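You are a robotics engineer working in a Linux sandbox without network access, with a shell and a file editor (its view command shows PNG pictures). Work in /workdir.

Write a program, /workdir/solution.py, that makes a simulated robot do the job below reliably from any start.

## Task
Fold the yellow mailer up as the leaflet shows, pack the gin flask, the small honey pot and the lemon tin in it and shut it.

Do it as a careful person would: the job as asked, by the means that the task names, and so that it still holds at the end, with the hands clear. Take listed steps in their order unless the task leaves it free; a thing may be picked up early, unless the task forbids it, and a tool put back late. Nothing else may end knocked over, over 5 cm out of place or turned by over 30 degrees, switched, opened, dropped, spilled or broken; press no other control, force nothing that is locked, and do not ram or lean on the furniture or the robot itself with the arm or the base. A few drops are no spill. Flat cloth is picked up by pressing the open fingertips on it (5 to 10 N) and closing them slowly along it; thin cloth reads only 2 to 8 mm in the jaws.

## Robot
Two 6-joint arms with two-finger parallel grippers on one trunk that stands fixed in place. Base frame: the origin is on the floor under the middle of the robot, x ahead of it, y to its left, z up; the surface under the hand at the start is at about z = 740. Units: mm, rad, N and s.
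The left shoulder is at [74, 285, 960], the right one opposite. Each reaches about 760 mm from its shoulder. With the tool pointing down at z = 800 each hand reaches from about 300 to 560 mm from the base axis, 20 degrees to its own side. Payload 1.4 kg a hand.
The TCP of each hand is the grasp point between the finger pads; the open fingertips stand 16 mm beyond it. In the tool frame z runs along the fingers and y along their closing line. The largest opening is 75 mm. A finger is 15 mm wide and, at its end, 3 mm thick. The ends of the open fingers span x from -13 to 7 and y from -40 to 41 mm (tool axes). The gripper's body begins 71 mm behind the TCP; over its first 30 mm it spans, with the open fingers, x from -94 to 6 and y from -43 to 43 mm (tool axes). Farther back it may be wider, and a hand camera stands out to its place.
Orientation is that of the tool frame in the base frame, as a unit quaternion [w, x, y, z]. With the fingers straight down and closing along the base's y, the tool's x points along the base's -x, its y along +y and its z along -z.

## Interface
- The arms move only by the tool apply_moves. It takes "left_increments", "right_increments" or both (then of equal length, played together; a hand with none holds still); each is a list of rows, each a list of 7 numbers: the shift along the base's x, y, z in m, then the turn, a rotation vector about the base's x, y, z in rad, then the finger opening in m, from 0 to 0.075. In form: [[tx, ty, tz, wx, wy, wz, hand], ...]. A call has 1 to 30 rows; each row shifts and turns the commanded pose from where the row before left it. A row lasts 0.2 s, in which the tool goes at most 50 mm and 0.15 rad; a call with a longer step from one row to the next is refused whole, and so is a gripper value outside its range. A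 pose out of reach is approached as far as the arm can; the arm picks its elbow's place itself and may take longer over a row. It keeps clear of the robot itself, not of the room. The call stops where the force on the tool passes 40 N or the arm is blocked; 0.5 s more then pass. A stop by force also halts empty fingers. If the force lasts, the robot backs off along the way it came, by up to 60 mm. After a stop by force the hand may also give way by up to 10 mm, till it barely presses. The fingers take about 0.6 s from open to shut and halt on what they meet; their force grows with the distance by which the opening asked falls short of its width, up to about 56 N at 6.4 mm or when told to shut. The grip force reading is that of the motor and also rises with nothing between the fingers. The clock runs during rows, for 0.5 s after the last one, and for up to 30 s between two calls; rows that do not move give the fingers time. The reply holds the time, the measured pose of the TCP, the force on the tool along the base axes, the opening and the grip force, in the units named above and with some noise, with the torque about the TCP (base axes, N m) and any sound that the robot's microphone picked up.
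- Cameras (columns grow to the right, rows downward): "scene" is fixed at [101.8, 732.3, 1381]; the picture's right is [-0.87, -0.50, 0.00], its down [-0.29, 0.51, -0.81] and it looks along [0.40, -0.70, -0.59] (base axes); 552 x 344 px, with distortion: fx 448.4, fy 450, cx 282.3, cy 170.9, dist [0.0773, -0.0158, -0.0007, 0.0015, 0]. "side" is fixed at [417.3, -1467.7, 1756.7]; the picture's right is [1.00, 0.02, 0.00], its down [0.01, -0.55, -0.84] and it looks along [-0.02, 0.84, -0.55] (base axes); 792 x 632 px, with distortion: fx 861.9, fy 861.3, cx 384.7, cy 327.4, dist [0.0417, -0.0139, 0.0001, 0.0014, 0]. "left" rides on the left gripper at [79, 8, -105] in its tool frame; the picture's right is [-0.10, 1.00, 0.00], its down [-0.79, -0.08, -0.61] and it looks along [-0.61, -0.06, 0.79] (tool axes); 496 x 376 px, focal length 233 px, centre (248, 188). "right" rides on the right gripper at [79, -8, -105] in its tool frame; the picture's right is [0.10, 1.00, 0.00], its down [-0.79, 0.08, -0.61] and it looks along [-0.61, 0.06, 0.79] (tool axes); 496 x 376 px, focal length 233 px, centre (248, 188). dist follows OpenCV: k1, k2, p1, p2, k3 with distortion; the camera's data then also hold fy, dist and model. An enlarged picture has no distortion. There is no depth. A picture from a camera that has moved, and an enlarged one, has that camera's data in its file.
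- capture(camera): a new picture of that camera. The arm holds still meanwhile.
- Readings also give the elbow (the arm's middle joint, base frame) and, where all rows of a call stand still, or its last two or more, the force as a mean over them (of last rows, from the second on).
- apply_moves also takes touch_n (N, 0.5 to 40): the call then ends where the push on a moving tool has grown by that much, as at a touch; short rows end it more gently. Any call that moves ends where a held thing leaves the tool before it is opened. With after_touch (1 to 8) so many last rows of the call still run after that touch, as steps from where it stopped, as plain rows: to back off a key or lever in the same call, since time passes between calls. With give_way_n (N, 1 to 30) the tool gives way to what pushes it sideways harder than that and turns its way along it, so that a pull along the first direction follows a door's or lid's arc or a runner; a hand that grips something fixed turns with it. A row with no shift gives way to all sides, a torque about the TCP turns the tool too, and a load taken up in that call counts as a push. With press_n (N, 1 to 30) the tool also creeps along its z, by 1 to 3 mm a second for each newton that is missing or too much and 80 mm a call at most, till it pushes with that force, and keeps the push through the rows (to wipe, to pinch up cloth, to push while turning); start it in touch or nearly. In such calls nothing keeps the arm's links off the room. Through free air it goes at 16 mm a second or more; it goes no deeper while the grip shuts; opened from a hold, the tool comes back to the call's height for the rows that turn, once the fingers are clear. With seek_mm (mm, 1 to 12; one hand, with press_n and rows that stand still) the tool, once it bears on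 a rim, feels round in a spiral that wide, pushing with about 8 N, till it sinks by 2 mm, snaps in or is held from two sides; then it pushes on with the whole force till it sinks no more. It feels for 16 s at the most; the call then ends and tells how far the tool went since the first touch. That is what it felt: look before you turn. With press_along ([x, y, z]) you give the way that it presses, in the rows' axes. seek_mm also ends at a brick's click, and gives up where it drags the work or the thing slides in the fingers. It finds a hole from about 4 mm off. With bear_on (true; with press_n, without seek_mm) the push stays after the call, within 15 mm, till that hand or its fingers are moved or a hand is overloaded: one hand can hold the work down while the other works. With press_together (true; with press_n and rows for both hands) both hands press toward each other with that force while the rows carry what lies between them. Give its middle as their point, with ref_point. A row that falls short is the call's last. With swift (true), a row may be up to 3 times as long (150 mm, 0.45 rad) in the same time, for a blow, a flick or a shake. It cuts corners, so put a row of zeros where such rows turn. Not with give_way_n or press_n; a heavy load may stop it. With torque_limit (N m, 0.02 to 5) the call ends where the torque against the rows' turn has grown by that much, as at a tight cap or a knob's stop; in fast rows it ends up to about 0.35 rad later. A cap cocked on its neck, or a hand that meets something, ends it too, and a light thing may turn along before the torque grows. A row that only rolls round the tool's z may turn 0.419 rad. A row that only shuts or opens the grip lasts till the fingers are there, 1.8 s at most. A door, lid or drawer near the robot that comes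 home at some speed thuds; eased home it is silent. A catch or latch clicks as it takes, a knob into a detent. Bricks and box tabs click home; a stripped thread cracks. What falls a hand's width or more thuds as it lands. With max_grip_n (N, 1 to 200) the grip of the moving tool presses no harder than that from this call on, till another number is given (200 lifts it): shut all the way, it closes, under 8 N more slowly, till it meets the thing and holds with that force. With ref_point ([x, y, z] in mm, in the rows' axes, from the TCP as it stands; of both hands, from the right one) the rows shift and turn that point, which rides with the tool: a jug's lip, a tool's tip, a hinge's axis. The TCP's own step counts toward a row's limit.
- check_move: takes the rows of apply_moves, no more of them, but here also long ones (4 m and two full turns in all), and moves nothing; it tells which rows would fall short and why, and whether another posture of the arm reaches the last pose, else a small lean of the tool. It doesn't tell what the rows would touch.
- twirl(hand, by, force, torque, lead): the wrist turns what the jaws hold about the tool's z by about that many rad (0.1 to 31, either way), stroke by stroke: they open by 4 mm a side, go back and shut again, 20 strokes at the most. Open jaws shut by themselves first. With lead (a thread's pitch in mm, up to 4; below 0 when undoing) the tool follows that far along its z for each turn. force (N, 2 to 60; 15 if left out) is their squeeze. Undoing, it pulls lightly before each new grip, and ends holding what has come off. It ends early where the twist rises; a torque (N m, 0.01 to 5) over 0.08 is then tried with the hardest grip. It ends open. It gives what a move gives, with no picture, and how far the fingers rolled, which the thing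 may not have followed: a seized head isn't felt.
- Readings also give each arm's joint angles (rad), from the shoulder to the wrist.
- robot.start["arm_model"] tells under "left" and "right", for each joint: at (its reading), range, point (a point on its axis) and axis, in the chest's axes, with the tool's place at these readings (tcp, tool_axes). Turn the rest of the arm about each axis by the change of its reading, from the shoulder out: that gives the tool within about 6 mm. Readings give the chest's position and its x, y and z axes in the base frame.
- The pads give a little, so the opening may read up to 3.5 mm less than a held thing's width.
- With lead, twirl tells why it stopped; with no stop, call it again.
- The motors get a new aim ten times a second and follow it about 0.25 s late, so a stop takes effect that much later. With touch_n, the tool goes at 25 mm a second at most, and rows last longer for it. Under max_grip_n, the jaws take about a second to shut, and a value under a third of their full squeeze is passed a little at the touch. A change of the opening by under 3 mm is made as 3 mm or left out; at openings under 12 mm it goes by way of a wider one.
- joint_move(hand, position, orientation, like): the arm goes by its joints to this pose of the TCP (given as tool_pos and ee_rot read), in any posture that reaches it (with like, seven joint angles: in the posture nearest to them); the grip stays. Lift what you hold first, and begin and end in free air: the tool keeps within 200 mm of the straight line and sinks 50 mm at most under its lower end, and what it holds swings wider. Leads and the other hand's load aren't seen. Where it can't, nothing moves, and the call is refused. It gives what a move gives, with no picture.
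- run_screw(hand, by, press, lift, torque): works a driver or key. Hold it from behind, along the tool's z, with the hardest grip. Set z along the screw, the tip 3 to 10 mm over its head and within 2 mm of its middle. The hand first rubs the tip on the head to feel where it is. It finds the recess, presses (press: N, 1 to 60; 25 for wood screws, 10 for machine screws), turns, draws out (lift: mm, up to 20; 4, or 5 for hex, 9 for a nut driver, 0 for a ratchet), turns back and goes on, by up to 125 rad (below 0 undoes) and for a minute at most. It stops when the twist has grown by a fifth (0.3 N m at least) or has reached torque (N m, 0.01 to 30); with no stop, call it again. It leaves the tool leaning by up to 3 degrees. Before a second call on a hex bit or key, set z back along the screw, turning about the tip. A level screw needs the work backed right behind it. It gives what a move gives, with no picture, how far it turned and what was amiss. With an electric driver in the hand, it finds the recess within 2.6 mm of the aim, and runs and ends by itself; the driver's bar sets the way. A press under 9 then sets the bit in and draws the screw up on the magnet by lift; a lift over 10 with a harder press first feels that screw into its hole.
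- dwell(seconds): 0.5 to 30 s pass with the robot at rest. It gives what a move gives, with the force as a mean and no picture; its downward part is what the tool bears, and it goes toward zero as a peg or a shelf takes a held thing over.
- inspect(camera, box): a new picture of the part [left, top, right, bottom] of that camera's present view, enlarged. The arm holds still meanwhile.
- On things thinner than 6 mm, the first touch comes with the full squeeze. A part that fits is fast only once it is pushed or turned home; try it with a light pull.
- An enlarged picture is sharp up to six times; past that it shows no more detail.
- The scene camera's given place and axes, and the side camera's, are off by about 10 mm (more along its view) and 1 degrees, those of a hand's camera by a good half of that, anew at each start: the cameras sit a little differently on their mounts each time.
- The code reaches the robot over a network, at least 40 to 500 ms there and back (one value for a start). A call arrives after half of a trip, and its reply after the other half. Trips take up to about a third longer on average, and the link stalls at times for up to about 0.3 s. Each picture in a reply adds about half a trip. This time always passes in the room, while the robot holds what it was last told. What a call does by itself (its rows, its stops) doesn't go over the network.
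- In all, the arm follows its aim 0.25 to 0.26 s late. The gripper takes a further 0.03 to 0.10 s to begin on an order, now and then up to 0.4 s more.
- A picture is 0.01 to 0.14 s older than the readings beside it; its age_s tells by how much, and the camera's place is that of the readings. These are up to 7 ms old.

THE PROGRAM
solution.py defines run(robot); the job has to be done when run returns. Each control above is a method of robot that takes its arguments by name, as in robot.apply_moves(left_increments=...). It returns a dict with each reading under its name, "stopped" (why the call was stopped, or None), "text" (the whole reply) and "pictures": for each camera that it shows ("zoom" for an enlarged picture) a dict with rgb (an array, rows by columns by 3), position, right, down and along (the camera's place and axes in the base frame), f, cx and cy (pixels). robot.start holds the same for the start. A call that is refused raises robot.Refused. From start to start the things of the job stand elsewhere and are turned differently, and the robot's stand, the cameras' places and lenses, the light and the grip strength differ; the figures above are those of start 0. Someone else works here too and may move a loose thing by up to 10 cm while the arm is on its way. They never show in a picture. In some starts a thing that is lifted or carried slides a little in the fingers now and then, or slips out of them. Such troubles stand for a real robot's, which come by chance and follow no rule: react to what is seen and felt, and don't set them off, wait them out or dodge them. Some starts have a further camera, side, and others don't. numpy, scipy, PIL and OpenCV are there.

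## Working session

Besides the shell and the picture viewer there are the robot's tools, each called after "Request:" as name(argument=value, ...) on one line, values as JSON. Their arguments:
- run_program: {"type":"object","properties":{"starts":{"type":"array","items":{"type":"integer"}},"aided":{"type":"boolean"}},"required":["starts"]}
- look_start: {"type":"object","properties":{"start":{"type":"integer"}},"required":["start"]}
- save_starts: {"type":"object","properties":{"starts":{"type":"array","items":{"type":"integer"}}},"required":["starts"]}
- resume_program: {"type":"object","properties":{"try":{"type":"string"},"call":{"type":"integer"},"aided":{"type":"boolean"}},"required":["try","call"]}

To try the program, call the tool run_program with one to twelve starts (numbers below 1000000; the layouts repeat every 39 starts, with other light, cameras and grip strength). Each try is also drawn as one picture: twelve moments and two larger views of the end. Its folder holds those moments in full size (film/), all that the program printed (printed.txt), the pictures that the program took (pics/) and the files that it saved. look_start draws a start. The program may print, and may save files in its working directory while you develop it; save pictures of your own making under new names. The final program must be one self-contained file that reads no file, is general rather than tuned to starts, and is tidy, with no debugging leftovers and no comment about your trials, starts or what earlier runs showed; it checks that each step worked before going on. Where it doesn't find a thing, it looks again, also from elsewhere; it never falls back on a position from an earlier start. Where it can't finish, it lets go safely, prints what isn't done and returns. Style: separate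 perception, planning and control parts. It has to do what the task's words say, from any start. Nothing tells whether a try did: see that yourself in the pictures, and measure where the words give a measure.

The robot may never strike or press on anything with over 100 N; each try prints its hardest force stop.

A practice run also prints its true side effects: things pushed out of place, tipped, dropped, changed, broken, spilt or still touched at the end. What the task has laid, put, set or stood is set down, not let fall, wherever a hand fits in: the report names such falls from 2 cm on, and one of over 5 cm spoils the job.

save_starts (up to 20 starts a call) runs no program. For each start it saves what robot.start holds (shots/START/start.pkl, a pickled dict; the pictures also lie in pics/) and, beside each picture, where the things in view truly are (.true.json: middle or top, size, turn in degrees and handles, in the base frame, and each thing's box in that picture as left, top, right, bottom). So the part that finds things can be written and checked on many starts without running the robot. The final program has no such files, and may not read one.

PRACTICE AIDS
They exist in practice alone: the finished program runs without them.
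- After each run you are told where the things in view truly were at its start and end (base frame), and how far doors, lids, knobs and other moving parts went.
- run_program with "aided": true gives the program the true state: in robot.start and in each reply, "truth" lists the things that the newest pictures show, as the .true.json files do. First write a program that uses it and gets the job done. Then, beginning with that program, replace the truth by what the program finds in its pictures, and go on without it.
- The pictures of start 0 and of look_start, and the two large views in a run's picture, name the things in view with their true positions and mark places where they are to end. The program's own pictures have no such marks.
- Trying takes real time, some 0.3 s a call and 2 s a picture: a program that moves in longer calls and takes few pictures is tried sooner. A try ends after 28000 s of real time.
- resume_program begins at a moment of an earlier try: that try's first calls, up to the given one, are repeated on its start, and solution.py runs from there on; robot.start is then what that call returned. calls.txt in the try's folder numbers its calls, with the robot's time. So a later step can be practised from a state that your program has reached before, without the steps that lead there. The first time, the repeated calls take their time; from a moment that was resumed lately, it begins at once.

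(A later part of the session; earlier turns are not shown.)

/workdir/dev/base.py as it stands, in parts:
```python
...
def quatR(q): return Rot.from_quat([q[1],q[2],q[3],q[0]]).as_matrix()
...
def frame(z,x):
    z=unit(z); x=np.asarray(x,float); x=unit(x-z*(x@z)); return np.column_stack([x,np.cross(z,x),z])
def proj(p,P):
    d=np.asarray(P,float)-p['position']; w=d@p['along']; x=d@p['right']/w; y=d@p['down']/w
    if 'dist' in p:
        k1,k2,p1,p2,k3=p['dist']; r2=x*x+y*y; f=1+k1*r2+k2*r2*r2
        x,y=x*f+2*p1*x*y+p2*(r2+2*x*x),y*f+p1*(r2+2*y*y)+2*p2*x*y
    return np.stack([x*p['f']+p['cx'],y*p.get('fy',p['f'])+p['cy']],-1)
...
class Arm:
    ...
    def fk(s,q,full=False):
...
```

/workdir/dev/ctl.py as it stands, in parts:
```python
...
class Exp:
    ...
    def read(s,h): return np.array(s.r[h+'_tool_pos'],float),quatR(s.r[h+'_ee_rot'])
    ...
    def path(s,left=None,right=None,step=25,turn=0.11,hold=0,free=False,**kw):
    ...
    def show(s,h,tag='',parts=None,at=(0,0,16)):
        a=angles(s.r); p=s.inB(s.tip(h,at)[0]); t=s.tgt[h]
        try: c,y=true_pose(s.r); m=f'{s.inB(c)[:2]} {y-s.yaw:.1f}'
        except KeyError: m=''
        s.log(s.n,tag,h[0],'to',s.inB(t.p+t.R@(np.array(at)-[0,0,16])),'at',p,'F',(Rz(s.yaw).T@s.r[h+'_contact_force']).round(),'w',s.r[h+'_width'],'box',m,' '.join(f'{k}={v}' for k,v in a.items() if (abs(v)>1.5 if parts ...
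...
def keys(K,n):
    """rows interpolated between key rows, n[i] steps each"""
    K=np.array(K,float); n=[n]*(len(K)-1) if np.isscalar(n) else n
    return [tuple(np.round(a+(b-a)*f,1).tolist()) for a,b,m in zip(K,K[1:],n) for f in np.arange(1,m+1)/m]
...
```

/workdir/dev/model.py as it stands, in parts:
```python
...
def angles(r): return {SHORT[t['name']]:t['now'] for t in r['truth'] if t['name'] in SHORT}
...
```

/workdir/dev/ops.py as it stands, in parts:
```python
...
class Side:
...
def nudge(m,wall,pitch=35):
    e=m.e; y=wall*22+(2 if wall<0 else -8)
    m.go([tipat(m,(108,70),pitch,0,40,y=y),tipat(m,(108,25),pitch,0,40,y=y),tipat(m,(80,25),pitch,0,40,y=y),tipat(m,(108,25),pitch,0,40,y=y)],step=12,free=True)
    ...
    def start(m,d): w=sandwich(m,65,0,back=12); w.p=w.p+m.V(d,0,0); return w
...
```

View /workdir/start0/pics/000_scene.png

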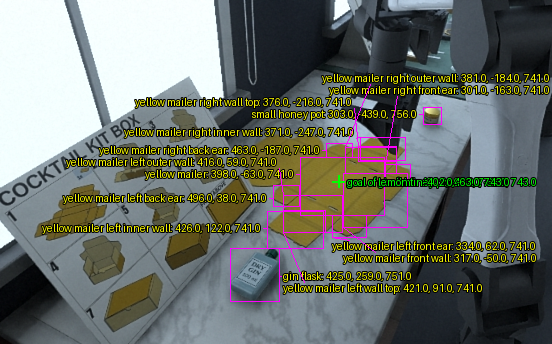

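View /workdir/start0/pics/000_side.png

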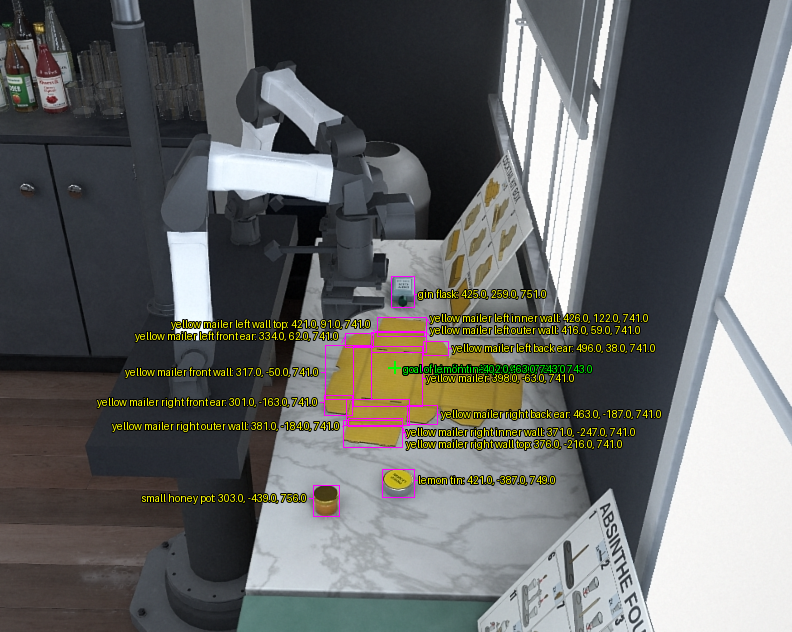

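```bash
cd /workdir && cat runs/092_start0/printed.txt | tail -8 | cut -c1-900; cat > /tmp/a.py <<'E'
import sys; sys.path.insert(0,'dev')
from base import *
np.set_printoptions(precision=3)
st=pickle.load(open('shots/0/start.pkl','rb'))
print(st.keys()); print({k:(v if k!='rgb' else v.shape) for k,v in st['pictures']['left'].items()}); print(st['pictures']['scene'].keys())
for h in('left','right'):
    A=Arm(st['arm_model'][h]); p,R,P,X=A.fk(np.zeros(6),True); print(h,p,R.round(3).tolist(),'\n',np.c_[P,X,A.lim])
ims=[]
for k in(0,5,12,30):
    s=pickle.load(open(f'shots/{k}/start.pkl','rb')); ims.append(np.hstack([s['pictures'][h]['rgb'][:,:,::-1] for h in('left','right')]))
cv2.imwrite('v/a.png',np.vstack(ims[:3]))
print(json.load(open('shots/0/pics/000_side.true.json')).keys())
for t in json.load(open('shots/0/pics/000_side.true.json'))['things']:
    if 'wall' not in t['name'] and 'ear' not in t['name']: print(t)
E
python3 /tmp/a.py
```

```text
dict_keys(['stopped', 'text', 'clock', 'left_tool_pos', 'left_ee_rot', 'left_contact_force', 'left_wrist_torque', 'left_width', 'left_gripper_force', 'left_joint angles', 'left_elbow', 'right_tool_pos', 'right_ee_rot', 'right_contact_force', 'right_wrist_torque', 'right_width', 'right_gripper_force', 'right_joint angles', 'right_elbow', 'chest position', 'chest axes', 'pictures', 'arm_model'])
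{'position': array([ 192.2,   34.9, 1057. ]), 'right': array([0.102, 0.995, 0.003]), 'down': array([ 0.782, -0.082,  0.618]), 'along': array([ 0.615, -0.061, -0.786]), 'f': 233.0, 'cx': 248.0, 'cy': 188.0, 'age_s': 0.084, 'rgb': (376, 496, 3)}
dict_keys(['position', 'right', 'down', 'along', 'f', 'cx', 'cy', 'fy', 'dist', 'model', 'age_s', 'rgb'])
left [  64.025  133.685 1543.067] [[1.0, 0.0, 0.0], [0.0, 0.0, -1.0], [-0.0, 1.0, 0.0]] 
 [[  60.     300.     919.1      0.       0.      -1.      -2.583    3.019]
 [  79.953  299.979  960.      -0.       1.       0.      -1.536    2.059]
 [  80.041  299.977 1224.064   -0.       1.       0.       0.035    3.054]
 [  20.06   299.989 1469.029   -0.       1.      -0.      -1.536    1.536]
 [ -19.407  299.94  1543.065   -1.      -0.       0.       0.035    3.107]
 [  20.081  264.674 1543.084   -0.       1.      -0.      -2.059    2.059]]
right [  64.036 -133.63  1542.904] [[1.0, -0.0, -0.0], [0.0, -0.0, 1.0], [-0.0, -1.0, -0.0]] 
 [[  60.    -300.     919.1      0.       0.       1.      -2.583    3.019]
 [  79.974 -300.018  960.      -0.       1.       0.      -1.536    2.059]
 [  79.996 -299.954 1223.966   -0.       1.       0.       0.035    3.054]
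 [  20.    -299.994 1469.018   -0.       1.      -0.      -1.536    1.536]
 [ -19.494 -299.998 1542.956    1.       0.      -0.       0.035    3.107]
 [  20.031 -264.63  1542.913   -0.       1.      -0.      -2.059    2.059]]
dict_keys(['time_s', 'things'])
{'name': 'yellow mailer', 'centre': [398.0, -63.0, 741.0], 'size': [186.0, 108.0, 3.0], 'yaw': -98.0, 'tilt': 0, 'foot_top_z': [740.0, 743.0], 'box': [353, 346, 422, 406]}
{'name': 'gin flask', 'centre': [425.0, 259.0, 751.0], 'size': [54.0, 108.0, 23.0], 'yaw': 180.0, 'tilt': 0, 'foot_top_z': [740.0, 763.0], 'box': [391, 276, 414, 307]}
{'name': 'yellow mailer inside', 'top': [402.0, -63.0, 743.0], 'size': [142.0, 81.0], 'yaw': -98.0}
{'name': 'small honey pot', 'centre': [303.0, -439.0, 756.0], 'size': [41.0, 41.0, 33.0], 'yaw': 156.0, 'tilt': 0, 'foot_top_z': [740.0, 773.0], 'box': [313, 485, 339, 516]}
{'name': 'lemon tin', 'centre': [421.0, -387.0, 749.0], 'size': [52.0, 52.0, 19.0], 'yaw': 136.0, 'tilt': 0, 'foot_top_z': [740.0, 759.0], 'box': [382, 469, 414, 497]}
```

View /workdir/v/a.png

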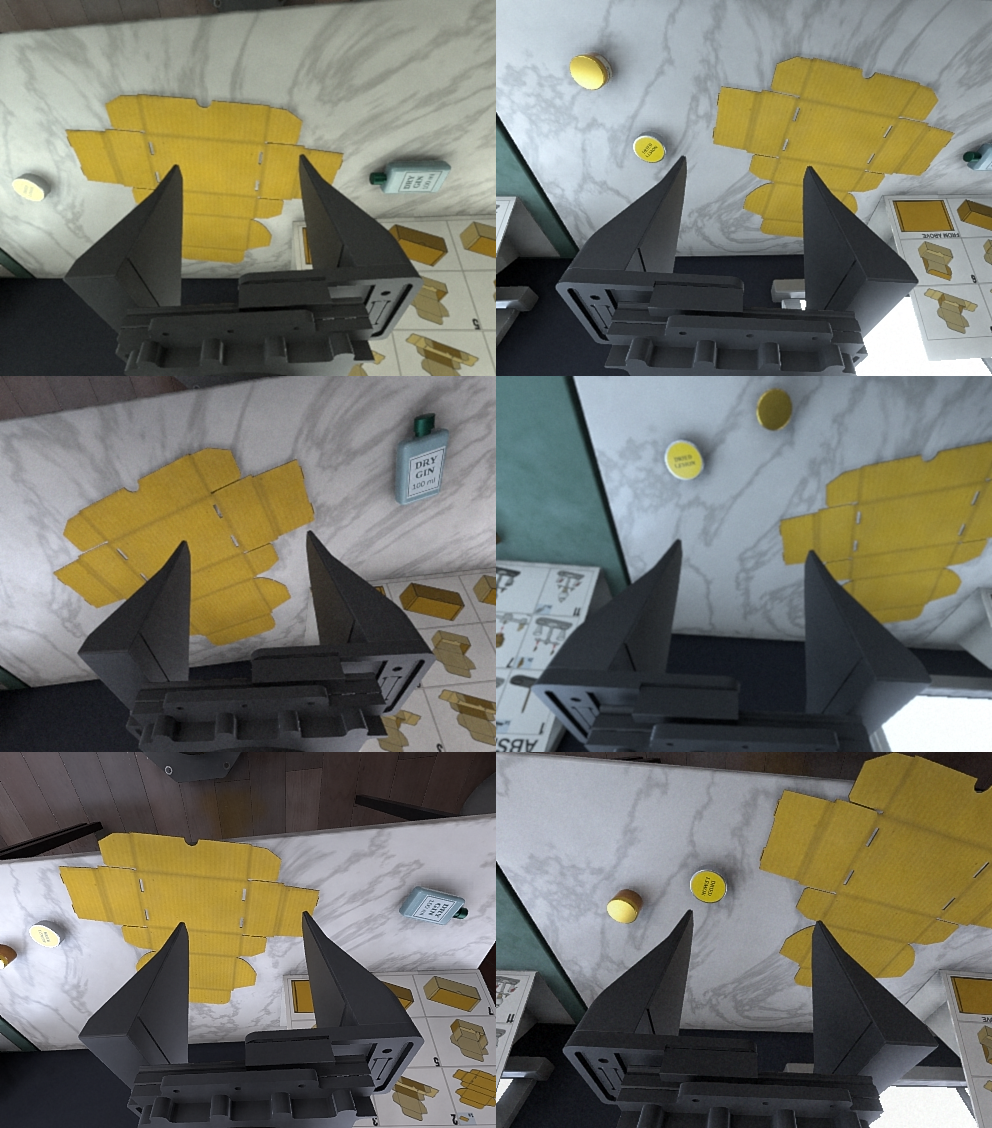

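```bash
cd /workdir && cat > /tmp/a.py <<'E'
import sys; sys.path.insert(0,'dev')
from base import *
out=[]
for h in('left','right'):
    L=[]
    for k in range(39):
        s=pickle.load(open(f'shots/{k}/start.pkl','rb')); p=s['pictures'][h]; R=quatR(s[h+'_ee_rot'])
        L.append(np.r_[R.T@(p['position']-s[h+'_tool_pos']),R.T@p['right']*1000,R.T@p['down']*1000,R.T@p['along']*1000,s[h+'_width']])
    L=np.array(L); print(h,L.mean(0).round(2),'\n',L.std(0))
s=pickle.load(open('shots/12/start.pkl','rb')); im=s['pictures']['right']['rgb'][140:,:,::-1]
im=cv2.resize((255*(im/255.)**0.6).astype('u1'),None,fx=2.4,fy=2.4,interpolation=cv2.INTER_CUBIC)
p=s['pictures']['right']; R=quatR(s['right_ee_rot'])
for sg in(1,-1):
  for P in[(6,37.5,16),(-5,37.5,16),(6,40.5,16),(-60,37.5,-32),(6,57,-42),(6,37.5,-42),(6,48,-71),(-94,37.5,-50)]:
    uv=(proj(p,s['right_tool_pos']+R@(np.array(P)*[1,sg,1]))-[0,140])*2.4; cv2.circle(im,tuple(uv.astype(int)),3,(0,0,255),-1)
cv2.imwrite('v/a.png',im)
E
python3 /tmp/a.py
```

```text
left [  79.4    7.8 -104.   -96.5  995.3   -0.  -786.9  -76.3 -612.3 -609.5  -59.1  790.6   75. ] 
 [0.5 0.6 0.2 1.  0.1 1.1 0.8 1.2 1.  1.  1.  0.8 0.1]
right [  79.2   -7.8 -104.1   98.   995.2   -0.2 -787.1   77.4 -611.9 -609.    60.1  790.9   75. ] 
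 [0.3 0.2 0.2 0.9 0.1 1.3 0.8 1.3 1.  1.  1.  0.8 0.1]
```

View /workdir/v/a.png

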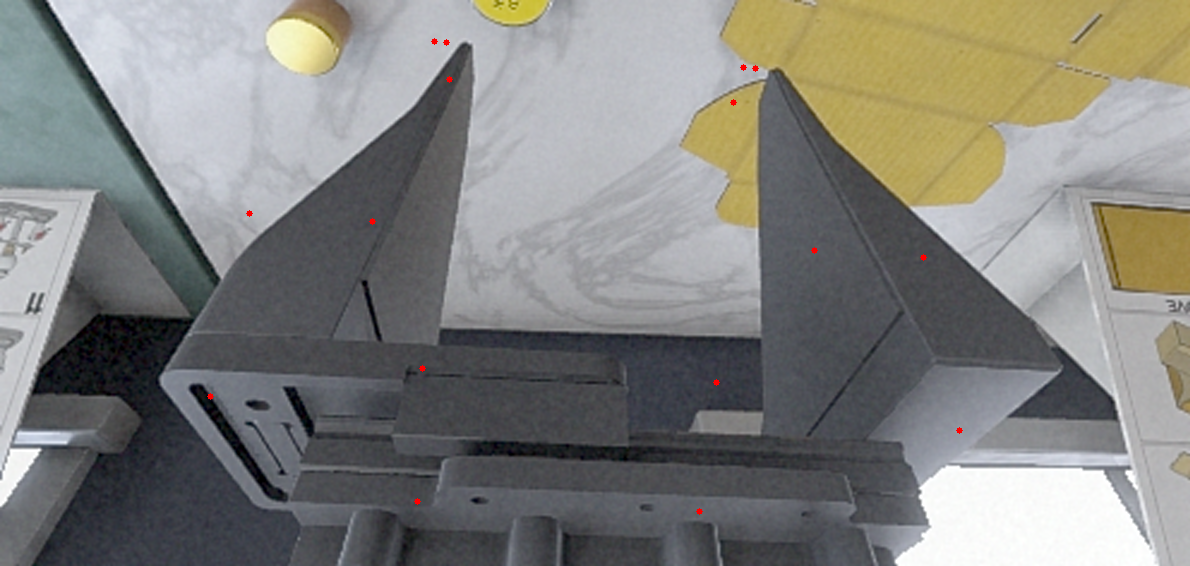

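```bash
mkdir -p /workdir/src && cd /workdir && cat > src/10_geometry.py <<'E'
"""Fold the yellow mailer, pack the gin flask, the honey pot and the lemon tin, and shut it.

The file has five parts: models, perception, planning, control, and the skills that make the job.
Lengths are in mm, forces in N, joint angles in rad and all other angles in degrees.
"""
import copy
import itertools
from dataclasses import dataclass, field, replace

import cv2
import numpy as np
from scipy.spatial.transform import Rotation

# ======================================================================================
# Models: geometry
# ======================================================================================

TABLE = 740.0
X, Y, Z = np.eye(3)
RIGHT, LEFT = 1, -1
NAMES = {RIGHT: 'right', LEFT: 'left'}


class Setback(Exception):
    """A step did not go as planned; the job looks again and carries on from what it finds."""


class Infeasible(Setback):
    """A move is out of reach or would hit something."""


def vec(*values):
    return np.array(values, float)


def norm(v):
    return np.linalg.norm(v, axis=-1)


def unit(v):
    v = np.asarray(v, float)
    return v / np.maximum(norm(v), 1e-9)[..., None]


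def sin(degrees):
    return np.sin(np.radians(degrees))


def cos(degrees):
    return np.cos(np.radians(degrees))


def bearing(x, y):
    return np.degrees(np.arctan2(y, x))


def wrap(degrees):
    return (degrees + 180) % 360 - 180


def spin(axis, radians):
    """Rotation matrices about a unit axis, one for each angle."""
    x, y, z = axis
    k = np.array([[0, -z, y], [z, 0, -x], [-y, x, 0]], float)
    angle = np.asarray(radians, float)[..., None, None]
    return np.eye(3) + np.sin(angle) * k + (1 - np.cos(angle)) * (k @ k)


def about(axis, degrees):
    return spin(axis, np.radians(degrees))


def rotation_of(vector):
    return spin(unit(vector), norm(vector))


def vector_of(rotation):
    return Rotation.from_matrix(rotation).as_rotvec()


def axes(z, x):
    """The tool orientation with its fingers along z and its camera toward x."""
    z = unit(z)
    x = unit(x - z * (x @ z))
    return np.column_stack([x, np.cross(z, x), z])


def tool(yaw=0, pitch=0, roll=0):
    """Fingers down and camera toward the robot; then rolled left, pitched forward and yawed."""
    return about(Z, yaw) @ about(Y, -pitch) @ about(X, roll) @ np.diag([-1., 1, -1])


def between(keys, counts):
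    """Rows that lead from each key row to the next in so many steps."""
    keys = np.array(keys, float)
    return [a + (b - a) * (i + 1) / n for a, b, n in zip(keys, keys[1:], counts) for i in range(n)]


@dataclass
class Block:
    """An oriented box that stands for something solid."""
    name: str
    centre: np.ndarray
    half: np.ndarray
    turn: np.ndarray = field(default_factory=lambda: np.eye(3))

    def distance(self, points):
        outside = np.abs((points - self.centre) @ self.turn) - self.half
        return norm(np.maximum(outside, 0)) + np.minimum(outside.max(-1), 0)

    def corners(self):
        return np.array(list(itertools.product((-1, 1), repeat=3))) * self.half @ self.turn.T + self.centre

E
cat > src/20_arm.py <<'E'

# ======================================================================================
# Models: the robot
# ======================================================================================

TIP = 16.0
OPEN = 75.0
TRUNK = Block('trunk', vec(0, 0, 638), vec(150, 420, 200))


def hull_spheres():
    """Spheres round a hand and forearm: link, finger, x, y, z, radius, and pairs in y."""
    single = [(0, 0, -44, 0, -116, 30), (0, 0, -44, 0, -151, 31), (0, 0, -44, 0, -186, 32),
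              (0, 0, 87, 0, -132, 18), (0, 0, 45, 0, -132, 8), (0, 0, 10, 0, -132, 8),
              (0, 0, -85, 0, -111, 14), (1, 0, 70, 0, -76, 34), (1, 0, 35, 0, -72, 30),
              (1, 0, 65, 0, -45, 32), (1, 0, -4, 0, -3, 47), (2, 0, -45, 0, 20, 45),
              (2, 0, -100, 0, 35, 42), (2, 0, -160, 0, 40, 42)]
    paired = [(0, 1, 0, 1, -5, 5), (0, 1, -3, 2, -15, 7), (0, 1, -8, 3, -26, 11), (0, 1, -12, 5, -51, 15),
              (0, 1, -45, 8, -61, 13), (0, 1, -85, 6, -71, 12), (0, 1, -5, 10, -74, 12),
              (0, 0, -5, 28, -88, 15), (0, 0, -84, 30, -88, 15), (0, 0, -44, 28, -88, 15),
              (1, 0, 9, 8, 0, 42)]
    paired = np.array(paired, float)
    return np.vstack([single, paired, paired * [1, -1, 1, -1, 1, 1]])


HULL = hull_spheres()
RADII = HULL[:, 5]
FINGER = HULL[:, 1] != 0


class Arm:
    """Closed-form kinematics of one arm. Poses are those of the point between the fingertips."""
    JOINTS = [0, 1, 3, 4, 5, 6]
    LOW = vec(-2.583, -1.536, 0.035, -1.536, 0.035, -2.059)
    HIGH = vec(3.019, 2.059, 3.054, 1.536, 3.107, 2.059)
    UPPER, FORE, BEND, WRIST = 264.0, np.hypot(60, 245), np.arctan2(60, 245), 74.0
    HAND = vec(44, 0, 166.35 + TIP)

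    def __init__(self, side):
        self.side = side
        self.name = NAMES[side]
        self.foot = vec(60, -300 * side, 960)
        self.flange = about(X, -90 * side)
        mount = axes(vec(-0.6092, 0.0596 * side, 0.7907), vec(0.0973 * side, 0.9953, 0))
        self.camera = vec(79.3, -7.8 * side, -104 - TIP), mount

    def chain(self, q):
        """Fingertip place and axes, and a point on and the direction of each joint's axis."""
        q = np.asarray(q, float)
        plane = spin(Z, self.side * q[..., 0])
        out, across = plane[..., 0], plane[..., 1]

        def link(length, angle):
            return length * (out * np.sin(angle)[..., None] + Z * np.cos(angle)[..., None])

        shoulder = self.foot + 20 * out
        elbow = shoulder + link(self.UPPER, q[..., 1])
        knuckle = elbow + link(self.FORE, q[..., 1] + q[..., 2] - self.BEND)
        wrist = knuckle + link(self.WRIST, q[..., 1:4].sum(-1))
        head = plane @ spin(Y, q[..., 1:4].sum(-1))
        hand = head @ spin(X, self.side * q[..., 4])
        turn = hand @ spin(Y, q[..., 5]) @ self.flange
        points = np.stack([shoulder - 20 * out, shoulder, elbow, knuckle, wrist, wrist], -2)
        directions = np.stack([self.side * plane[..., 2], across, across, across,
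                               self.side * head[..., 0], hand[..., 1]], -2)
        return wrist + turn @ self.HAND, turn, points, directions

    def pose(self, q):
        return self.chain(q)[:2]

    def solve(self, place, turn):
        """Joint angles for these poses, and how far (rad) the worst joint is inside its range."""
        wrist = place - turn @ self.HAND - self.foot
        heading = np.arctan2(wrist[..., 1], wrist[..., 0])
        m = spin(Z, -heading) @ turn @ self.flange.T
        pitch = np.arctan2(self.side * m[..., 0, 1], self.side * m[..., 2, 1])
        roll = np.arctan2(self.side * m[..., 1, 0], -self.side * m[..., 1, 2])
        out = norm(wrist[..., :2]) - 20 - self.WRIST * np.sin(pitch)
        up = wrist[..., 2] - self.WRIST * np.cos(pitch)
        stretch = (out ** 2 + up ** 2 - self.UPPER ** 2 - self.FORE ** 2) / (2 * self.UPPER * self.FORE)
        bend = np.arccos(np.clip(stretch, -1, 1))
        lean = np.arctan2(out, up) - np.arctan2(self.FORE * np.sin(bend), self.UPPER + self.FORE * np.cos(bend))
        nod = (pitch - lean - bend - self.BEND + np.pi) % (2 * np.pi) - np.pi
        q = np.stack([self.side * heading, lean, bend + self.BEND, nod,
                      np.arccos(np.clip(m[..., 1, 1], -1, 1)), roll], -1)
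        room = np.minimum(q - self.LOW, self.HIGH - q).min(-1)
        return q, np.minimum(np.minimum(room, 3 * (0.99 - stretch)), np.sin(q[..., 4]) - 0.15)

    def levers(self, q, point=None):
        """How each joint moves a point of the hand (by default the fingertips), in mm per rad."""
        place, _, points, directions = self.chain(q)
        return np.cross(directions, (place if point is None else point)[..., None, :] - points)

    def spheres(self, q, width):
        """Centres of the hull spheres."""
        place, turn, points, directions = self.chain(q)
        across = directions[..., 3, :]
        links = [(place, turn)]
        for along in (-self.side * directions[..., 4, :], unit(points[..., 3, :] - points[..., 2, :])):
            links.append((points[..., 3, :], np.stack([along, across, np.cross(along, across)], -1)))
        local = HULL[:, 2:5] + np.asarray(width, float)[..., None, None] / 2 * HULL[:, 1:2] * Y
        link = HULL[:, 0].astype(int)
        origins, turns = np.stack([a for a, _ in links], -2), np.stack([b for _, b in links], -3)
        return origins[..., link, :] + (turns[..., link, :, :] @ local[..., None])[..., 0]


ARMS = {side: Arm(side) for side in NAMES}

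E
cat > src/30_mailer.py <<'E'

# ======================================================================================
# Models: the mailer and the things that go in it
# ======================================================================================

CARD = 3.0
ENDS = {RIGHT: 'R', LEFT: 'L'}


def mailer_panels():
    """Each panel of the flat blank: parent, point and axis of its crease, and outline.

    The mailer's frame lies in the middle of its base, x toward the right wall, y toward the lid.
    """
    def whole(half):
        return half + [(-x, y) for x, y in half[::-1]]

    ear = [(90, 57.4), (136, 57.4), (139, 60.8), (139, 93), (114.5, 108), (90, 109.3)]
    wing = [(82, 114), (92, 117), (102.5, 125.3), (129.6, 158.3), (129.6, 192.7), (82, 209.6)]
    tuck = [(76.6, 216.7), (76.6, 249), (75, 256.5), (70.7, 263), (64.2, 267.3), (56.6, 268.8)]
    panels = {
        'base': (None, (0, 0), (1, 0), whole([(93.3, -54), (93.3, 54)])),
        'front': ('base', (0, -54), (-1, 0), whole([(90, -54), (90, -111.2), (10.5, -111.2), (7.4, -103.8), (1, -100.7)])),
        'back': ('base', (0, 54), (1, 0), whole([(90, 54), (90, 112)])),
        'lid': ('back', (0, 112), (1, 0), whole([(82, 112), (82, 216.7)])),
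        'tuck': ('lid', (0, 216.7), (1, 0), whole(tuck))}
    for side, end in ENDS.items():
        for name, parent, crease, outline in (
                ('front ear', 'front', 90, [(x, -y) for x, y in ear]),
                ('back ear', 'back', 90, ear),
                ('outer', 'base', 93.3, [(93.3, -55.2), (151.3, -55.2), (151.3, 55.2), (93.3, 55.2)]),
                ('top', 'outer' + end, 151.3, [(151.3, -51.2), (158.2, -51), (158.2, 51), (151.3, 51.2)]),
                ('inner', 'top' + end, 158.2, [(158.2, -51), (213, -48.3), (213, 48.3), (158.2, 51)]),
                ('wing', 'lid', 82, wing)):
            panels[name + end] = (parent, (side * crease, 0), (0, -side), [(side * x, y) for x, y in outline])
    return {name: (parent, vec(*point, 0), vec(*axis, 0), np.array([(x, y, 0.) for x, y in outline]))
            for name, (parent, point, axis, outline) in panels.items()}


PANELS = mailer_panels()
CREASES = list(PANELS)[1:]


def lineage(name):
    """The panel and all that it hangs on, down to the base."""
    return [] if name == 'base' else [name] + lineage(PANELS[name][0])


def folded(name, angles):
    """Axes and origin, in the mailer's frame, of a panel's flat coordinates at these crease angles."""
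    parent, point, axis, _ = PANELS[name]
    if parent is None:
        return np.eye(3), np.zeros(3)
    turn, origin = folded(parent, angles)
    fold = about(axis, angles.get(name, 0))
    return turn @ fold, origin + turn @ (point - fold @ point)


@dataclass
class Mailer:
    """Where the mailer lies and how far each crease is folded."""
    x: float
    y: float
    yaw: float
    angles: dict = field(default_factory=lambda: dict.fromkeys(CREASES, 0.))

    @property
    def centre(self):
        return vec(self.x, self.y, TABLE + CARD / 2)

    @property
    def turn(self):
        return about(Z, self.yaw)

    def at(self, x, y, yaw):
        return Mailer(x, y, yaw, dict(self.angles))

    def bent(self, angles):
        return Mailer(self.x, self.y, self.yaw, {**self.angles, **angles})

    def local(self, points):
        return (points - self.centre) @ self.turn

    def frames(self):
        """Axes and origin of every panel's flat coordinates in the base frame."""
        frames = {'base': (self.turn, self.centre)}
        for name in CREASES:
            parent, point, axis, _ = PANELS[name]
            turn, origin = frames[parent]
            fold = about(axis, self.angles[name])
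            frames[name] = turn @ fold, origin + turn @ (point - fold @ point)
        return frames

    def outlines(self):
        return [PANELS[name][3] @ turn.T + origin for name, (turn, origin) in self.frames().items()]

    def blocks(self):
        blocks = []
        for name, (turn, origin) in self.frames().items():
            low, high = PANELS[name][3].min(0), PANELS[name][3].max(0)
            blocks.append(Block(name, origin + turn @ (low + high) / 2, (high - low + CARD * Z) / 2, turn))
        return blocks


SIZES = {'flask': vec(108, 54, 23), 'pot': vec(41, 41, 33), 'tin': vec(52, 52, 19)}


@dataclass
class Thing:
    """One of the things to pack, by the middle of its foot; the flask's cap points along its yaw."""
    name: str
    x: float
    y: float
    yaw: float = 0.
    floor: float = TABLE

    @property
    def foot(self):
        return vec(self.x, self.y, self.floor)

    @property
    def size(self):
        return SIZES[self.name]

    def block(self):
        return Block(self.name, self.foot + self.size[2] / 2 * Z, self.size / 2, about(Z, self.yaw))

E
cat > /tmp/a.py <<'E'
import sys,glob,pickle; exec(''.join(open(f).read() for f in sorted(glob.glob('src/[123]*.py'))))
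np.set_printoptions(precision=4,suppress=True,linewidth=200)
for s,A in ARMS.items():
    h=A.name; L=[];M=[]
    for k in range(39):
        st=pickle.load(open(f'shots/{k}/start.pkl','rb')); q=np.array(st[h+'_joint angles'])[A.JOINTS]; p,R=A.pose(q); c=st['pictures'][h]
        L.append(np.r_[p-16*R[:,2]-st[h+'_tool_pos'],np.abs(A.solve(p,R)[0]-q).max()]); M.append(np.r_[R.T@(c['position']-p),R.T@c['right'],R.T@c['along']])
    print(h,np.mean(L,0),np.std(L,0),'\n',np.mean(M,0),'\n',np.std(M,0))
    sys.path.insert(0,'dev'); import base
    B=base.Arm(st['arm_model'][h]); S=base.spheres(B,h,q,40); T=A.spheres(q,40); print(np.sort(norm(S[:,None]-T).min(1))[-6:], np.abs(B.jac(q)[:3].T-A.levers(q,p-16*R[:,2])).max())
E
python3 /tmp/a.py
```

```text
right [ 0.0137 -0.0583 -0.0495  0.    ] [0.2247 0.2077 0.2433 0.    ] 
 [  79.249    -7.7787 -120.1069    0.0977    0.9952   -0.0002   -0.6092    0.0599    0.7907] 
 [0.3307 0.2404 0.2516 0.0009 0.0001 0.0011 0.0011 0.001  0.0009]
[0.1 0.1 0.1 0.1 1.5 1.5] 0.10497034832226859
left [ 0.  0. -0.  0.] [0.2 0.2 0.2 0. ] 
 [  79.4    7.9 -120.    -0.1    1.    -0.    -0.6   -0.1    0.8] 
 [0.6 0.6 0.2 0.  0.  0.  0.  0.  0. ]
[0.1 0.1 0.1 0.1 1.5 1.5] 0.11956416342582088
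```

```bash
cd /workdir && cat > /tmp/ba.py <<'E'
import sys,glob,pickle; exec(''.join(open(f).read() for f in sorted(glob.glob('src/[123]*.py'))))
from scipy.optimize import least_squares
sys.path.insert(0,'dev')
np.set_printoptions(precision=1,suppress=True,linewidth=200)
V=[]
for k in range(39):
    st=pickle.load(open(f'shots/{k}/start.pkl','rb'))
    for s,A in ARMS.items(): V.append(dict(A=A,g=cv2.GaussianBlur(st['pictures'][A.name]['rgb'][...,:2].astype('f4').mean(2),(0,0),.7),x=np.zeros(6)))
def pr(v,P,x):
    C,R=v['A'].camera; d=(P-C-x[:3])@(rotation_of(x[3:])@R); return d[:,:2]/d[:,2:]*233+[247.5,187.5]
# outer: y at depth L on plane x=6 ; inner: x at depth L on plane y=37.5
Lo=np.array([1,8,15,22,30,38,46]);Li=np.array([0,8,20,35,50])
def model(m):
    P=[];N=[]
    for sg in(1,-1):
        L=np.arange(2,46,1.5); P+=[(6,sg*(37.5+y),-l) for y,l in zip(np.interp(L,Lo,m[:7]),L)]; N+=[(0,sg,0)]*len(L)
        L=np.arange(0,50,2.); P+=[(x,sg*37.5,-l) for x,l in zip(np.interp(L,Li,m[7:12]),L)]; N+=[(0,-sg,0)]*len(L)
        P+=[(6,sg*38.6,0)]*4; N+=[(0,0,1)]*4
    P=np.array(P,float); T=np.gradient(P,axis=0)
    for i in range(len(P)):
        if N[i][2]: T[i]=Y
        elif i and N[i]!=N[i-1]: T[i]=P[i+1]-P[i]
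        elif i+1<len(P) and N[i]!=N[i+1]: T[i]=P[i]-P[i-1]
    return P,np.array(N,float),T
def meas(v,m,rad):
    P,N,T=model(m); uv=pr(v,P,v['x']); t=pr(v,P+.1*T,v['x'])-uv; n=unit(t[:,::-1]*[1,-1]); n*=np.sign(((pr(v,P+N,v['x'])-uv)*n).sum(1))[:,None]
    s=np.arange(-rad-3,rad+3.1,.5); S=(uv[:,None]+s[:,None]*n[:,None]).astype('f4'); g=cv2.remap(v['g'],S[...,0],S[...,1],cv2.INTER_LINEAR)
    d=(g[:,8:-4]-g[:,4:-8])*((g[:,12:]>1.35*g[:,:-12]+10)&(g[:,:-12]<110)); ss=s[6:-6]; j=np.argmax(d*np.exp(-.3*(ss/rad)**2),1); i=np.arange(len(j))
    ok=(d[i,j]>12)&(j>0)&(j<len(ss)-1); j=np.clip(j,1,len(ss)-2); a,b,c=d[i,j-1],d[i,j],d[i,j+1]
    v['m']=(uv+(ss[j]+.5*np.clip(.5*(a-c)/(a-2*b+c-1e-9),-1,1))[:,None]*n,n,ok)
def res(v,P,x): t,n,ok=v['m']; return ((pr(v,P,x)-t)*n).sum(1)*ok
m=np.array([2.5,4,6,9,13,17,21,-6,-13,-26,-45,-65.]); SG=np.array([4,4,4,.008,.008,.008])
for rad in(30,20,14,10,7,5,4,3,3,3,3,3):
    P=model(m)[0]; H=np.zeros((12,12)); g=np.zeros(12); Pm=[model(m+e)[0] for e in .1*np.eye(12)]; st=[]
    for v in V:
        meas(v,m,rad); sig=max(.7,rad/3)
        for it in range(3):
            r=res(v,P,v['x']); J=np.stack([(res(v,P,v['x']+e*.01*SG)-r)/.01 for e in np.eye(6)],1); w=1/(1+(r/sig)**2)/sig**2/3
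            A=J.T@(J*w[:,None])+np.eye(6); v['x']=v['x']-SG*np.linalg.solve(A,J.T@(w*r)+v['x']/SG)
        r=res(v,P,v['x']); K=np.stack([(res(v,p,v['x'])-r)/.1 for p in Pm],1); B=K.T@(J*w[:,None]); Ai=np.linalg.inv(A)
        H+=K.T@(K*w[:,None])-B@Ai@B.T; g+=K.T@(w*r)-B@Ai@(J.T@(w*r)+v['x']/SG); st.append((v['m'][2].mean(),np.median(np.abs(r[v['m'][2]]))))
    m=m-np.linalg.solve(H+.1*np.eye(12),g); Xs=np.array([v['x'] for v in V])*[1,1,1,57.3,57.3,57.3]
    if rad in(30,10,3): print(rad,m,np.round(np.mean(st,0),2),np.round(np.max(st,0),2),Xs.mean(0),Xs.std(0))
print(np.sqrt(np.diag(Ai))*SG*[1,1,1,57.3,57.3,57.3]); print(np.sort(norm(Xs[:,:3]))[::8])
E
python3 /tmp/ba.py
```

```text
30 [  2.9   4.3   5.7   6.8   9.4  12.8  16.6  -5.1 -12.8 -22.3 -34.6 -61.1] [0.9 2.4] [1.  5.5] [ 1.6  0.1  2.4 -0.   0.1  0. ] [3.2 3.3 1.4 0.1 0.1 0.1]
10 [  2.6   3.9   5.2   6.3   8.6  12.1  15.4  -4.9 -12.9 -22.  -31.1 -41.7] [0.9 0.4] [1.  2.3] [ 0.3  0.2  0.9 -0.   0.  -0. ] [4.5 3.6 4.4 0.1 0.1 0.1]
3 [  2.4   3.7   5.    6.    8.3  11.9  15.2  -6.4 -14.2 -23.  -32.6 -42.3] [0.9 0.1] [1.  0.2] [-0.   0.2  1.3 -0.   0.  -0. ] [4.8 3.6 5.7 0.2 0.2 0.2]
3 [  2.4   3.6   4.9   6.    8.3  11.9  15.2  -6.5 -14.2 -23.  -32.6 -42.4] [0.9 0.1] [1.  0.2] [-0.2  0.2  1.6 -0.   0.  -0. ] [4.8 3.6 5.7 0.2 0.2 0.2]
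3 [  2.4   3.6   4.9   6.    8.3  11.8  15.2  -6.5 -14.2 -23.  -32.6 -42.3] [0.9 0.1] [1.  0.2] [-0.3  0.2  1.6 -0.   0.  -0. ] [4.8 3.6 5.7 0.2 0.2 0.2]
3 [  2.4   3.6   4.9   6.    8.3  11.8  15.2  -6.5 -14.3 -23.  -32.6 -42.3] [0.9 0.1] [1.  0.2] [-0.3  0.2  1.6 -0.   0.  -0. ] [4.8 3.6 5.7 0.2 0.2 0.2]
3 [  2.4   3.6   4.9   6.    8.3  11.8  15.2  -6.5 -14.3 -23.  -32.6 -42.4] [0.9 0.1] [1.  0.2] [-0.3  0.2  1.6 -0.   0.  -0. ] [4.8 3.6 5.7 0.2 0.2 0.2]
[0.6 1.  0.8 0.3 0.4 0.4]
[ 1.1  3.5  4.3  5.9  6.4  7.1  8.4  9.4 11.4 13. ]
```

```bash
cd /workdir && cat > src/40_vision.py <<'E'

# ======================================================================================
# Perception: cameras and their calibration
# ======================================================================================

class Calibration:
    """How an arm truly stands against its readings: joint offsets, sag, and the camera's seat."""
    USUAL = np.zeros(16)
    SPREAD = vec(*[0.04] * 6, 0.0015, 0.0015, 0.005, 0.005, 5, 5, 5, *[0.008] * 3)

    def __init__(self, arm):
        self.arm = arm
        self.value = self.USUAL.copy()
        self.information = np.diag(self.SPREAD ** -2)

    def shapes(self, q):
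        """How the first ten values turn the joints: plain offsets, and sag under the arm's weight."""
        place, turn, points, directions = self.arm.chain(q)
        weights = ((12, place - turn @ vec(44, 0, 120), 5), (8, points[..., 4, :], 4),
                   (8, points[..., 3, :], 3), (10, points[..., 2, :], 2))
        torque = sum(-weight / 1000 * np.cross(directions, where[..., None, :] - points)[..., 2] * (np.arange(6) < borne)
                     for weight, where, borne in weights)
        plain = np.broadcast_to(np.eye(6), (*torque.shape, 6))
        return np.concatenate([plain, (plain * torque[..., None])[..., 1:5]], -1)

    def offsets(self, q):
        return self.shapes(q) @ self.value[:10]

    def seat(self):
        """The camera's place and axes in the hand's frame."""
        place, turn = self.arm.camera
        return place + self.value[10:13], rotation_of(self.value[13:]) @ turn


def sample(image, pixels, outside=0):
    pixels = np.atleast_2d(pixels).astype('f4')
    flat = pixels.reshape(-1, pixels.shape[-2], 2)
    values = cv2.remap(image, flat[..., 0], flat[..., 1], cv2.INTER_LINEAR, borderValue=outside)
    return values.reshape(*pixels.shape[:-1], *image.shape[2:])


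def fill(mask, pixels):
    cv2.fillPoly(mask, [np.round(np.clip(pixels, -3e4, 3e4) * 8).astype('i4')], 1, cv2.LINE_8, 3)


class View:
    """A hand camera's picture, with where it was taken and which of its pixels show the robot."""

    def __init__(self, picture, calibration, width, other_arm):
        self.calibration, self.width = calibration, width
        self.focal, self.middle = picture['f'], vec(picture['cx'], picture['cy']) - 0.5
        place, mount = calibration.arm.camera
        turn = axes(picture['along'], np.asarray(picture['right'])) @ mount.T
        self.q = calibration.arm.solve(picture['position'] - turn @ place, turn)[0]
        self.nudge = np.zeros(6)
        self.aim()
        self.rgb = cv2.GaussianBlur(picture['rgb'].astype('f4'), (0, 0), 0.7)
        red, green, blue = self.rgb.transpose(2, 0, 1)
        self.light = (red + green) / 2
        self.tint = np.minimum(red, 1.15 * green) - blue
        self.yellow = self.tint / (np.maximum(red, green) + 12)
        self.other_arm = other_arm
        self.mask()

    def aim(self):
        """Work out the camera's true pose, and how it moves with each calibration value."""
        calibration = self.calibration
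        shapes = calibration.shapes(self.q)
        self.tip, self.hand, points, directions = calibration.arm.chain(self.q + shapes @ calibration.value[:10])
        place, turn = calibration.seat()
        self.place = self.tip + self.hand @ place + self.nudge[:3]
        self.turn = rotation_of(self.nudge[3:]) @ self.hand @ turn
        joints = np.hstack([np.cross(directions, self.place - points), directions]).T
        self.twists = np.hstack([joints @ shapes, np.kron(np.eye(2), self.hand)])

    def mask(self):
        """Mark the pixels in which the robot's own hands and arms hide the scene."""
        blind = np.zeros(self.light.shape, 'u1')
        half = self.width / 2
        fingers = [[(8, s * (half - 1), 2), (-8, s * (half - 1), 2), (8, s * (half + 4), 2), (8, s * (half + 22), -58),
                    (-55, s * (half - 1), -58), (-95, s * (half - 1), -66), (-95, s * (half + 22), -66)] for s in (1, -1)]
        body = [(x, s * max(half + 23, 58), z) for s in (1, -1) for x, z in ((9, -55), (-95, -62), (9, -125), (-95, -125))]
        for part in fingers + [body]:
            pixels = self.project(self.tip + np.array(part) @ self.hand.T)
            fill(blind, cv2.convexHull(pixels.astype('f4'))[:, 0])
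        centres, radii = self.other_arm
        for pixel, depth, radius in zip(self.project(centres), self.depth(centres), radii):
            if depth > 0.7 * radius and norm(pixel - self.middle) < 900:
                slant = 1 + (norm(pixel - self.middle) / self.focal) ** 2 / 2
                cv2.circle(blind, pixel.astype(int).tolist(), int(self.focal * (radius + 7) / depth * slant), 1, -1)
        self.seen = 1 - cv2.dilate(blind, np.ones((7, 7), 'u1')).astype('f4')
        self.evidence = np.clip((self.yellow - 0.3) * 8, -1, 1) * self.seen

    def depth(self, points):
        return (points - self.place) @ self.turn[:, 2]

    def project(self, points):
        local = (points - self.place) @ self.turn
        return self.middle + self.focal * local[..., :2] / np.maximum(local[..., 2:], 1)

    def lift(self, pixels, height):
        """The points at this height that these pixels show."""
        flat = (np.asarray(pixels, float) - self.middle) / self.focal
        rays = flat @ self.turn[:, :2].T + self.turn[:, 2]
        return self.place + rays * (height - self.place[2]) / np.minimum(rays[..., 2:], -0.05)

    def silhouette(self, polygons):
        """The pixels that these polygons cover."""
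        mask = np.zeros(self.light.shape, 'u1')
        for polygon in polygons:
            depth = self.depth(polygon) - 12
            if depth.min() < 0:
                kept = []
                for a, b, da, db in zip(polygon, np.roll(polygon, -1, 0), depth, np.roll(depth, -1)):
                    kept += [a] * int(da >= 0) + ([a + (b - a) * da / (da - db)] if da * db < 0 else [])
                polygon = np.array(kept)
            if len(polygon) > 2:
                fill(mask, self.project(polygon))
        return mask

    def edge_frames(self, points, tangents, outward):
        """Pixels of edge points, their outward normals, and pixels moved along these per mm in space."""
        pixels = self.project(points)
        normals = unit((self.project(points + 0.1 * tangents) - pixels)[:, ::-1] * [1, -1])
        normals *= np.sign(((self.project(points + outward) - pixels) * normals).sum(1))[:, None]
        inward = ((pixels - self.middle) * normals).sum(1, keepdims=True)
        gradients = np.hstack([self.focal * normals, -inward]) @ self.turn.T
        return pixels, normals, gradients / np.maximum(self.depth(points), 1)[:, None]

    def steps(self, pixels, normals, reach, finger=False):
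        """How far along each normal the yellow card (or a dark finger) ends; nan where it doesn't."""
        offsets = np.arange(-np.ceil(reach.max()) - 3, np.ceil(reach.max()) + 3.1, 0.5)
        line = pixels[:, None] + offsets[:, None] * normals[:, None]
        if finger:
            light = sample(self.light, line)
            inside, outside = light[:, :-12], light[:, 12:]
            strength = (light[:, 8:-4] - light[:, 4:-8]) / 60 * ((outside > 1.35 * inside + 10) & (inside < 110))
        else:
            tint, yellow, seen = (sample(image, line) for image in (self.tint, self.yellow, self.seen))
            valid = (yellow[:, :-12] > 0.33) & (yellow[:, 12:] < 0.27) & (seen[:, :-12] + seen[:, 12:] > 1.9)
            strength = (tint[:, 4:-8] - tint[:, 8:-4]) / np.maximum(tint[:, :-12], 12) * valid
        offsets = offsets[6:-6]
        ratio = offsets / reach[:, None]
        best = np.argmax(np.minimum(strength, 1.2) * np.exp(-0.4 * ratio ** 2) * (np.abs(ratio) <= 1), 1)
        best = np.clip(best, 1, len(offsets) - 2)
        before, peak, after = (strength[np.arange(len(best)), best + k] for k in (-1, 0, 1))
        fine = np.clip(0.5 * (before - after) / np.minimum(before - 2 * peak + after, -1e-6), -1, 1)
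        return np.where((peak > 0.22) & (np.abs(offsets[best]) <= reach), offsets[best] + 0.5 * fine, np.nan)


# ======================================================================================
# Perception: fitting the mailer to pictures
# ======================================================================================

def panel_samples():
    """Points along the outlines of all panels: panel number, place, tangent, outward direction."""
    rows = []
    for number, (_, _, _, outline) in enumerate(PANELS.values()):
        sense = np.sign(cv2.contourArea(outline[:, :2].astype('f4'), True))
        for a, b in zip(outline, np.roll(outline, -1, 0)):
            length, tangent = norm(b - a), unit(b - a)
            if length > 6:
                for s in np.linspace(2.5, length - 2.5, max(1, int(length / 5))):
                    rows.append([number, *(a + s * tangent), *tangent, *(sense * np.cross(tangent, Z))])
    rows = np.array(rows)
    return rows[:, 0].astype(int), rows[:, 1:4], rows[:, 4:7], rows[:, 7:]


def finger_samples(width):
    """Points along the outlines of the fingers as their camera sees them, in the hand's frame."""
    depths, steps = np.arange(2, 45, 1.5), np.arange(1, 49, 2.)
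    back = np.interp(depths, [1, 8, 15, 22, 30, 38, 46], [2.4, 3.6, 4.9, 6, 8.3, 11.8, 15.2])
    slope = np.interp(steps, [0, 8, 20, 35, 50], [-6.5, -14.3, -23, -32.6, -42.4])
    lines = []
    for s in (1, -1):
        lines += [(np.column_stack([6 + 0 * depths, s * (width / 2 + back), -depths]), s * Y),
                  (np.column_stack([slope, s * (width / 2 + 0 * steps), -steps]), -s * Y),
                  (np.array([(6, s * (width / 2 + y), 0) for y in (0.9, 1, 1.2, 1.3)]), Z)]
    return (np.vstack([line for line, _ in lines]), np.vstack([unit(np.gradient(line, axis=0)) for line, _ in lines]),
            np.vstack([np.tile(out, (len(line), 1)) for line, out in lines]))


OUTLINE = panel_samples()
POSE = ('x', 'y', 'yaw')


class Fit:
    """Fits the mailer's pose and creases, and if asked the calibrations, to outlines in pictures.

    doubt gives for 'x', 'y', 'yaw' and any crease how far it may be off; the rest stays as it is.
    """
    WOBBLE = vec(0.8, 0.8, 0.8, 0.003, 0.003, 0.003)
    SHRINK = (1, 0.8, 0.6, 0.45, 0.3, 0.2, 0.12, 0.06, 0, 0)

    def __init__(self, mailer, doubt, views, learn=False, wobble=1., first=0):
        self.mailer, self.views, self.names = copy.deepcopy(mailer), views, list(doubt)
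        self.learners = list({view.calibration: 0 for view in views}) if learn else []
        priors = [np.diag(vec(*doubt.values()) ** -2)] + [c.information for c in self.learners]
        priors += [np.diag((wobble * self.WOBBLE) ** -2)] * len(views)
        ends = np.cumsum([len(prior) for prior in priors])
        self.slices = [slice(end - len(prior), end) for end, prior in zip(ends, priors)]
        self.prior = np.zeros((ends[-1], ends[-1]))
        for part, prior in zip(self.slices, priors):
            self.prior[part, part] = prior
        self.change = np.zeros(ends[-1])
        for part, view in zip(self.slices[-len(views):], views):
            self.change[part] = view.nudge
        self.covariance = self.vague = np.linalg.inv(self.prior)
        self.found = self.expected = 0
        for shrink in self.SHRINK[first:]:
            self.improve(shrink)
        self.doubt = dict(zip(self.names, np.sqrt(np.diag(self.covariance))))
        self.quality = self.found / max(self.expected, 20)

    def teach(self):
        """Hand the certainty that was gained on to the calibrations."""
        for calibration, part in zip(self.learners, self.slices[1:]):
            calibration.information = np.linalg.inv(self.covariance[part, part])

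    def card_edges(self, view, frames):
        """The mailer's outer outline in a view, and how it moves with each unknown."""
        number, flat, tangents, outward = OUTLINE
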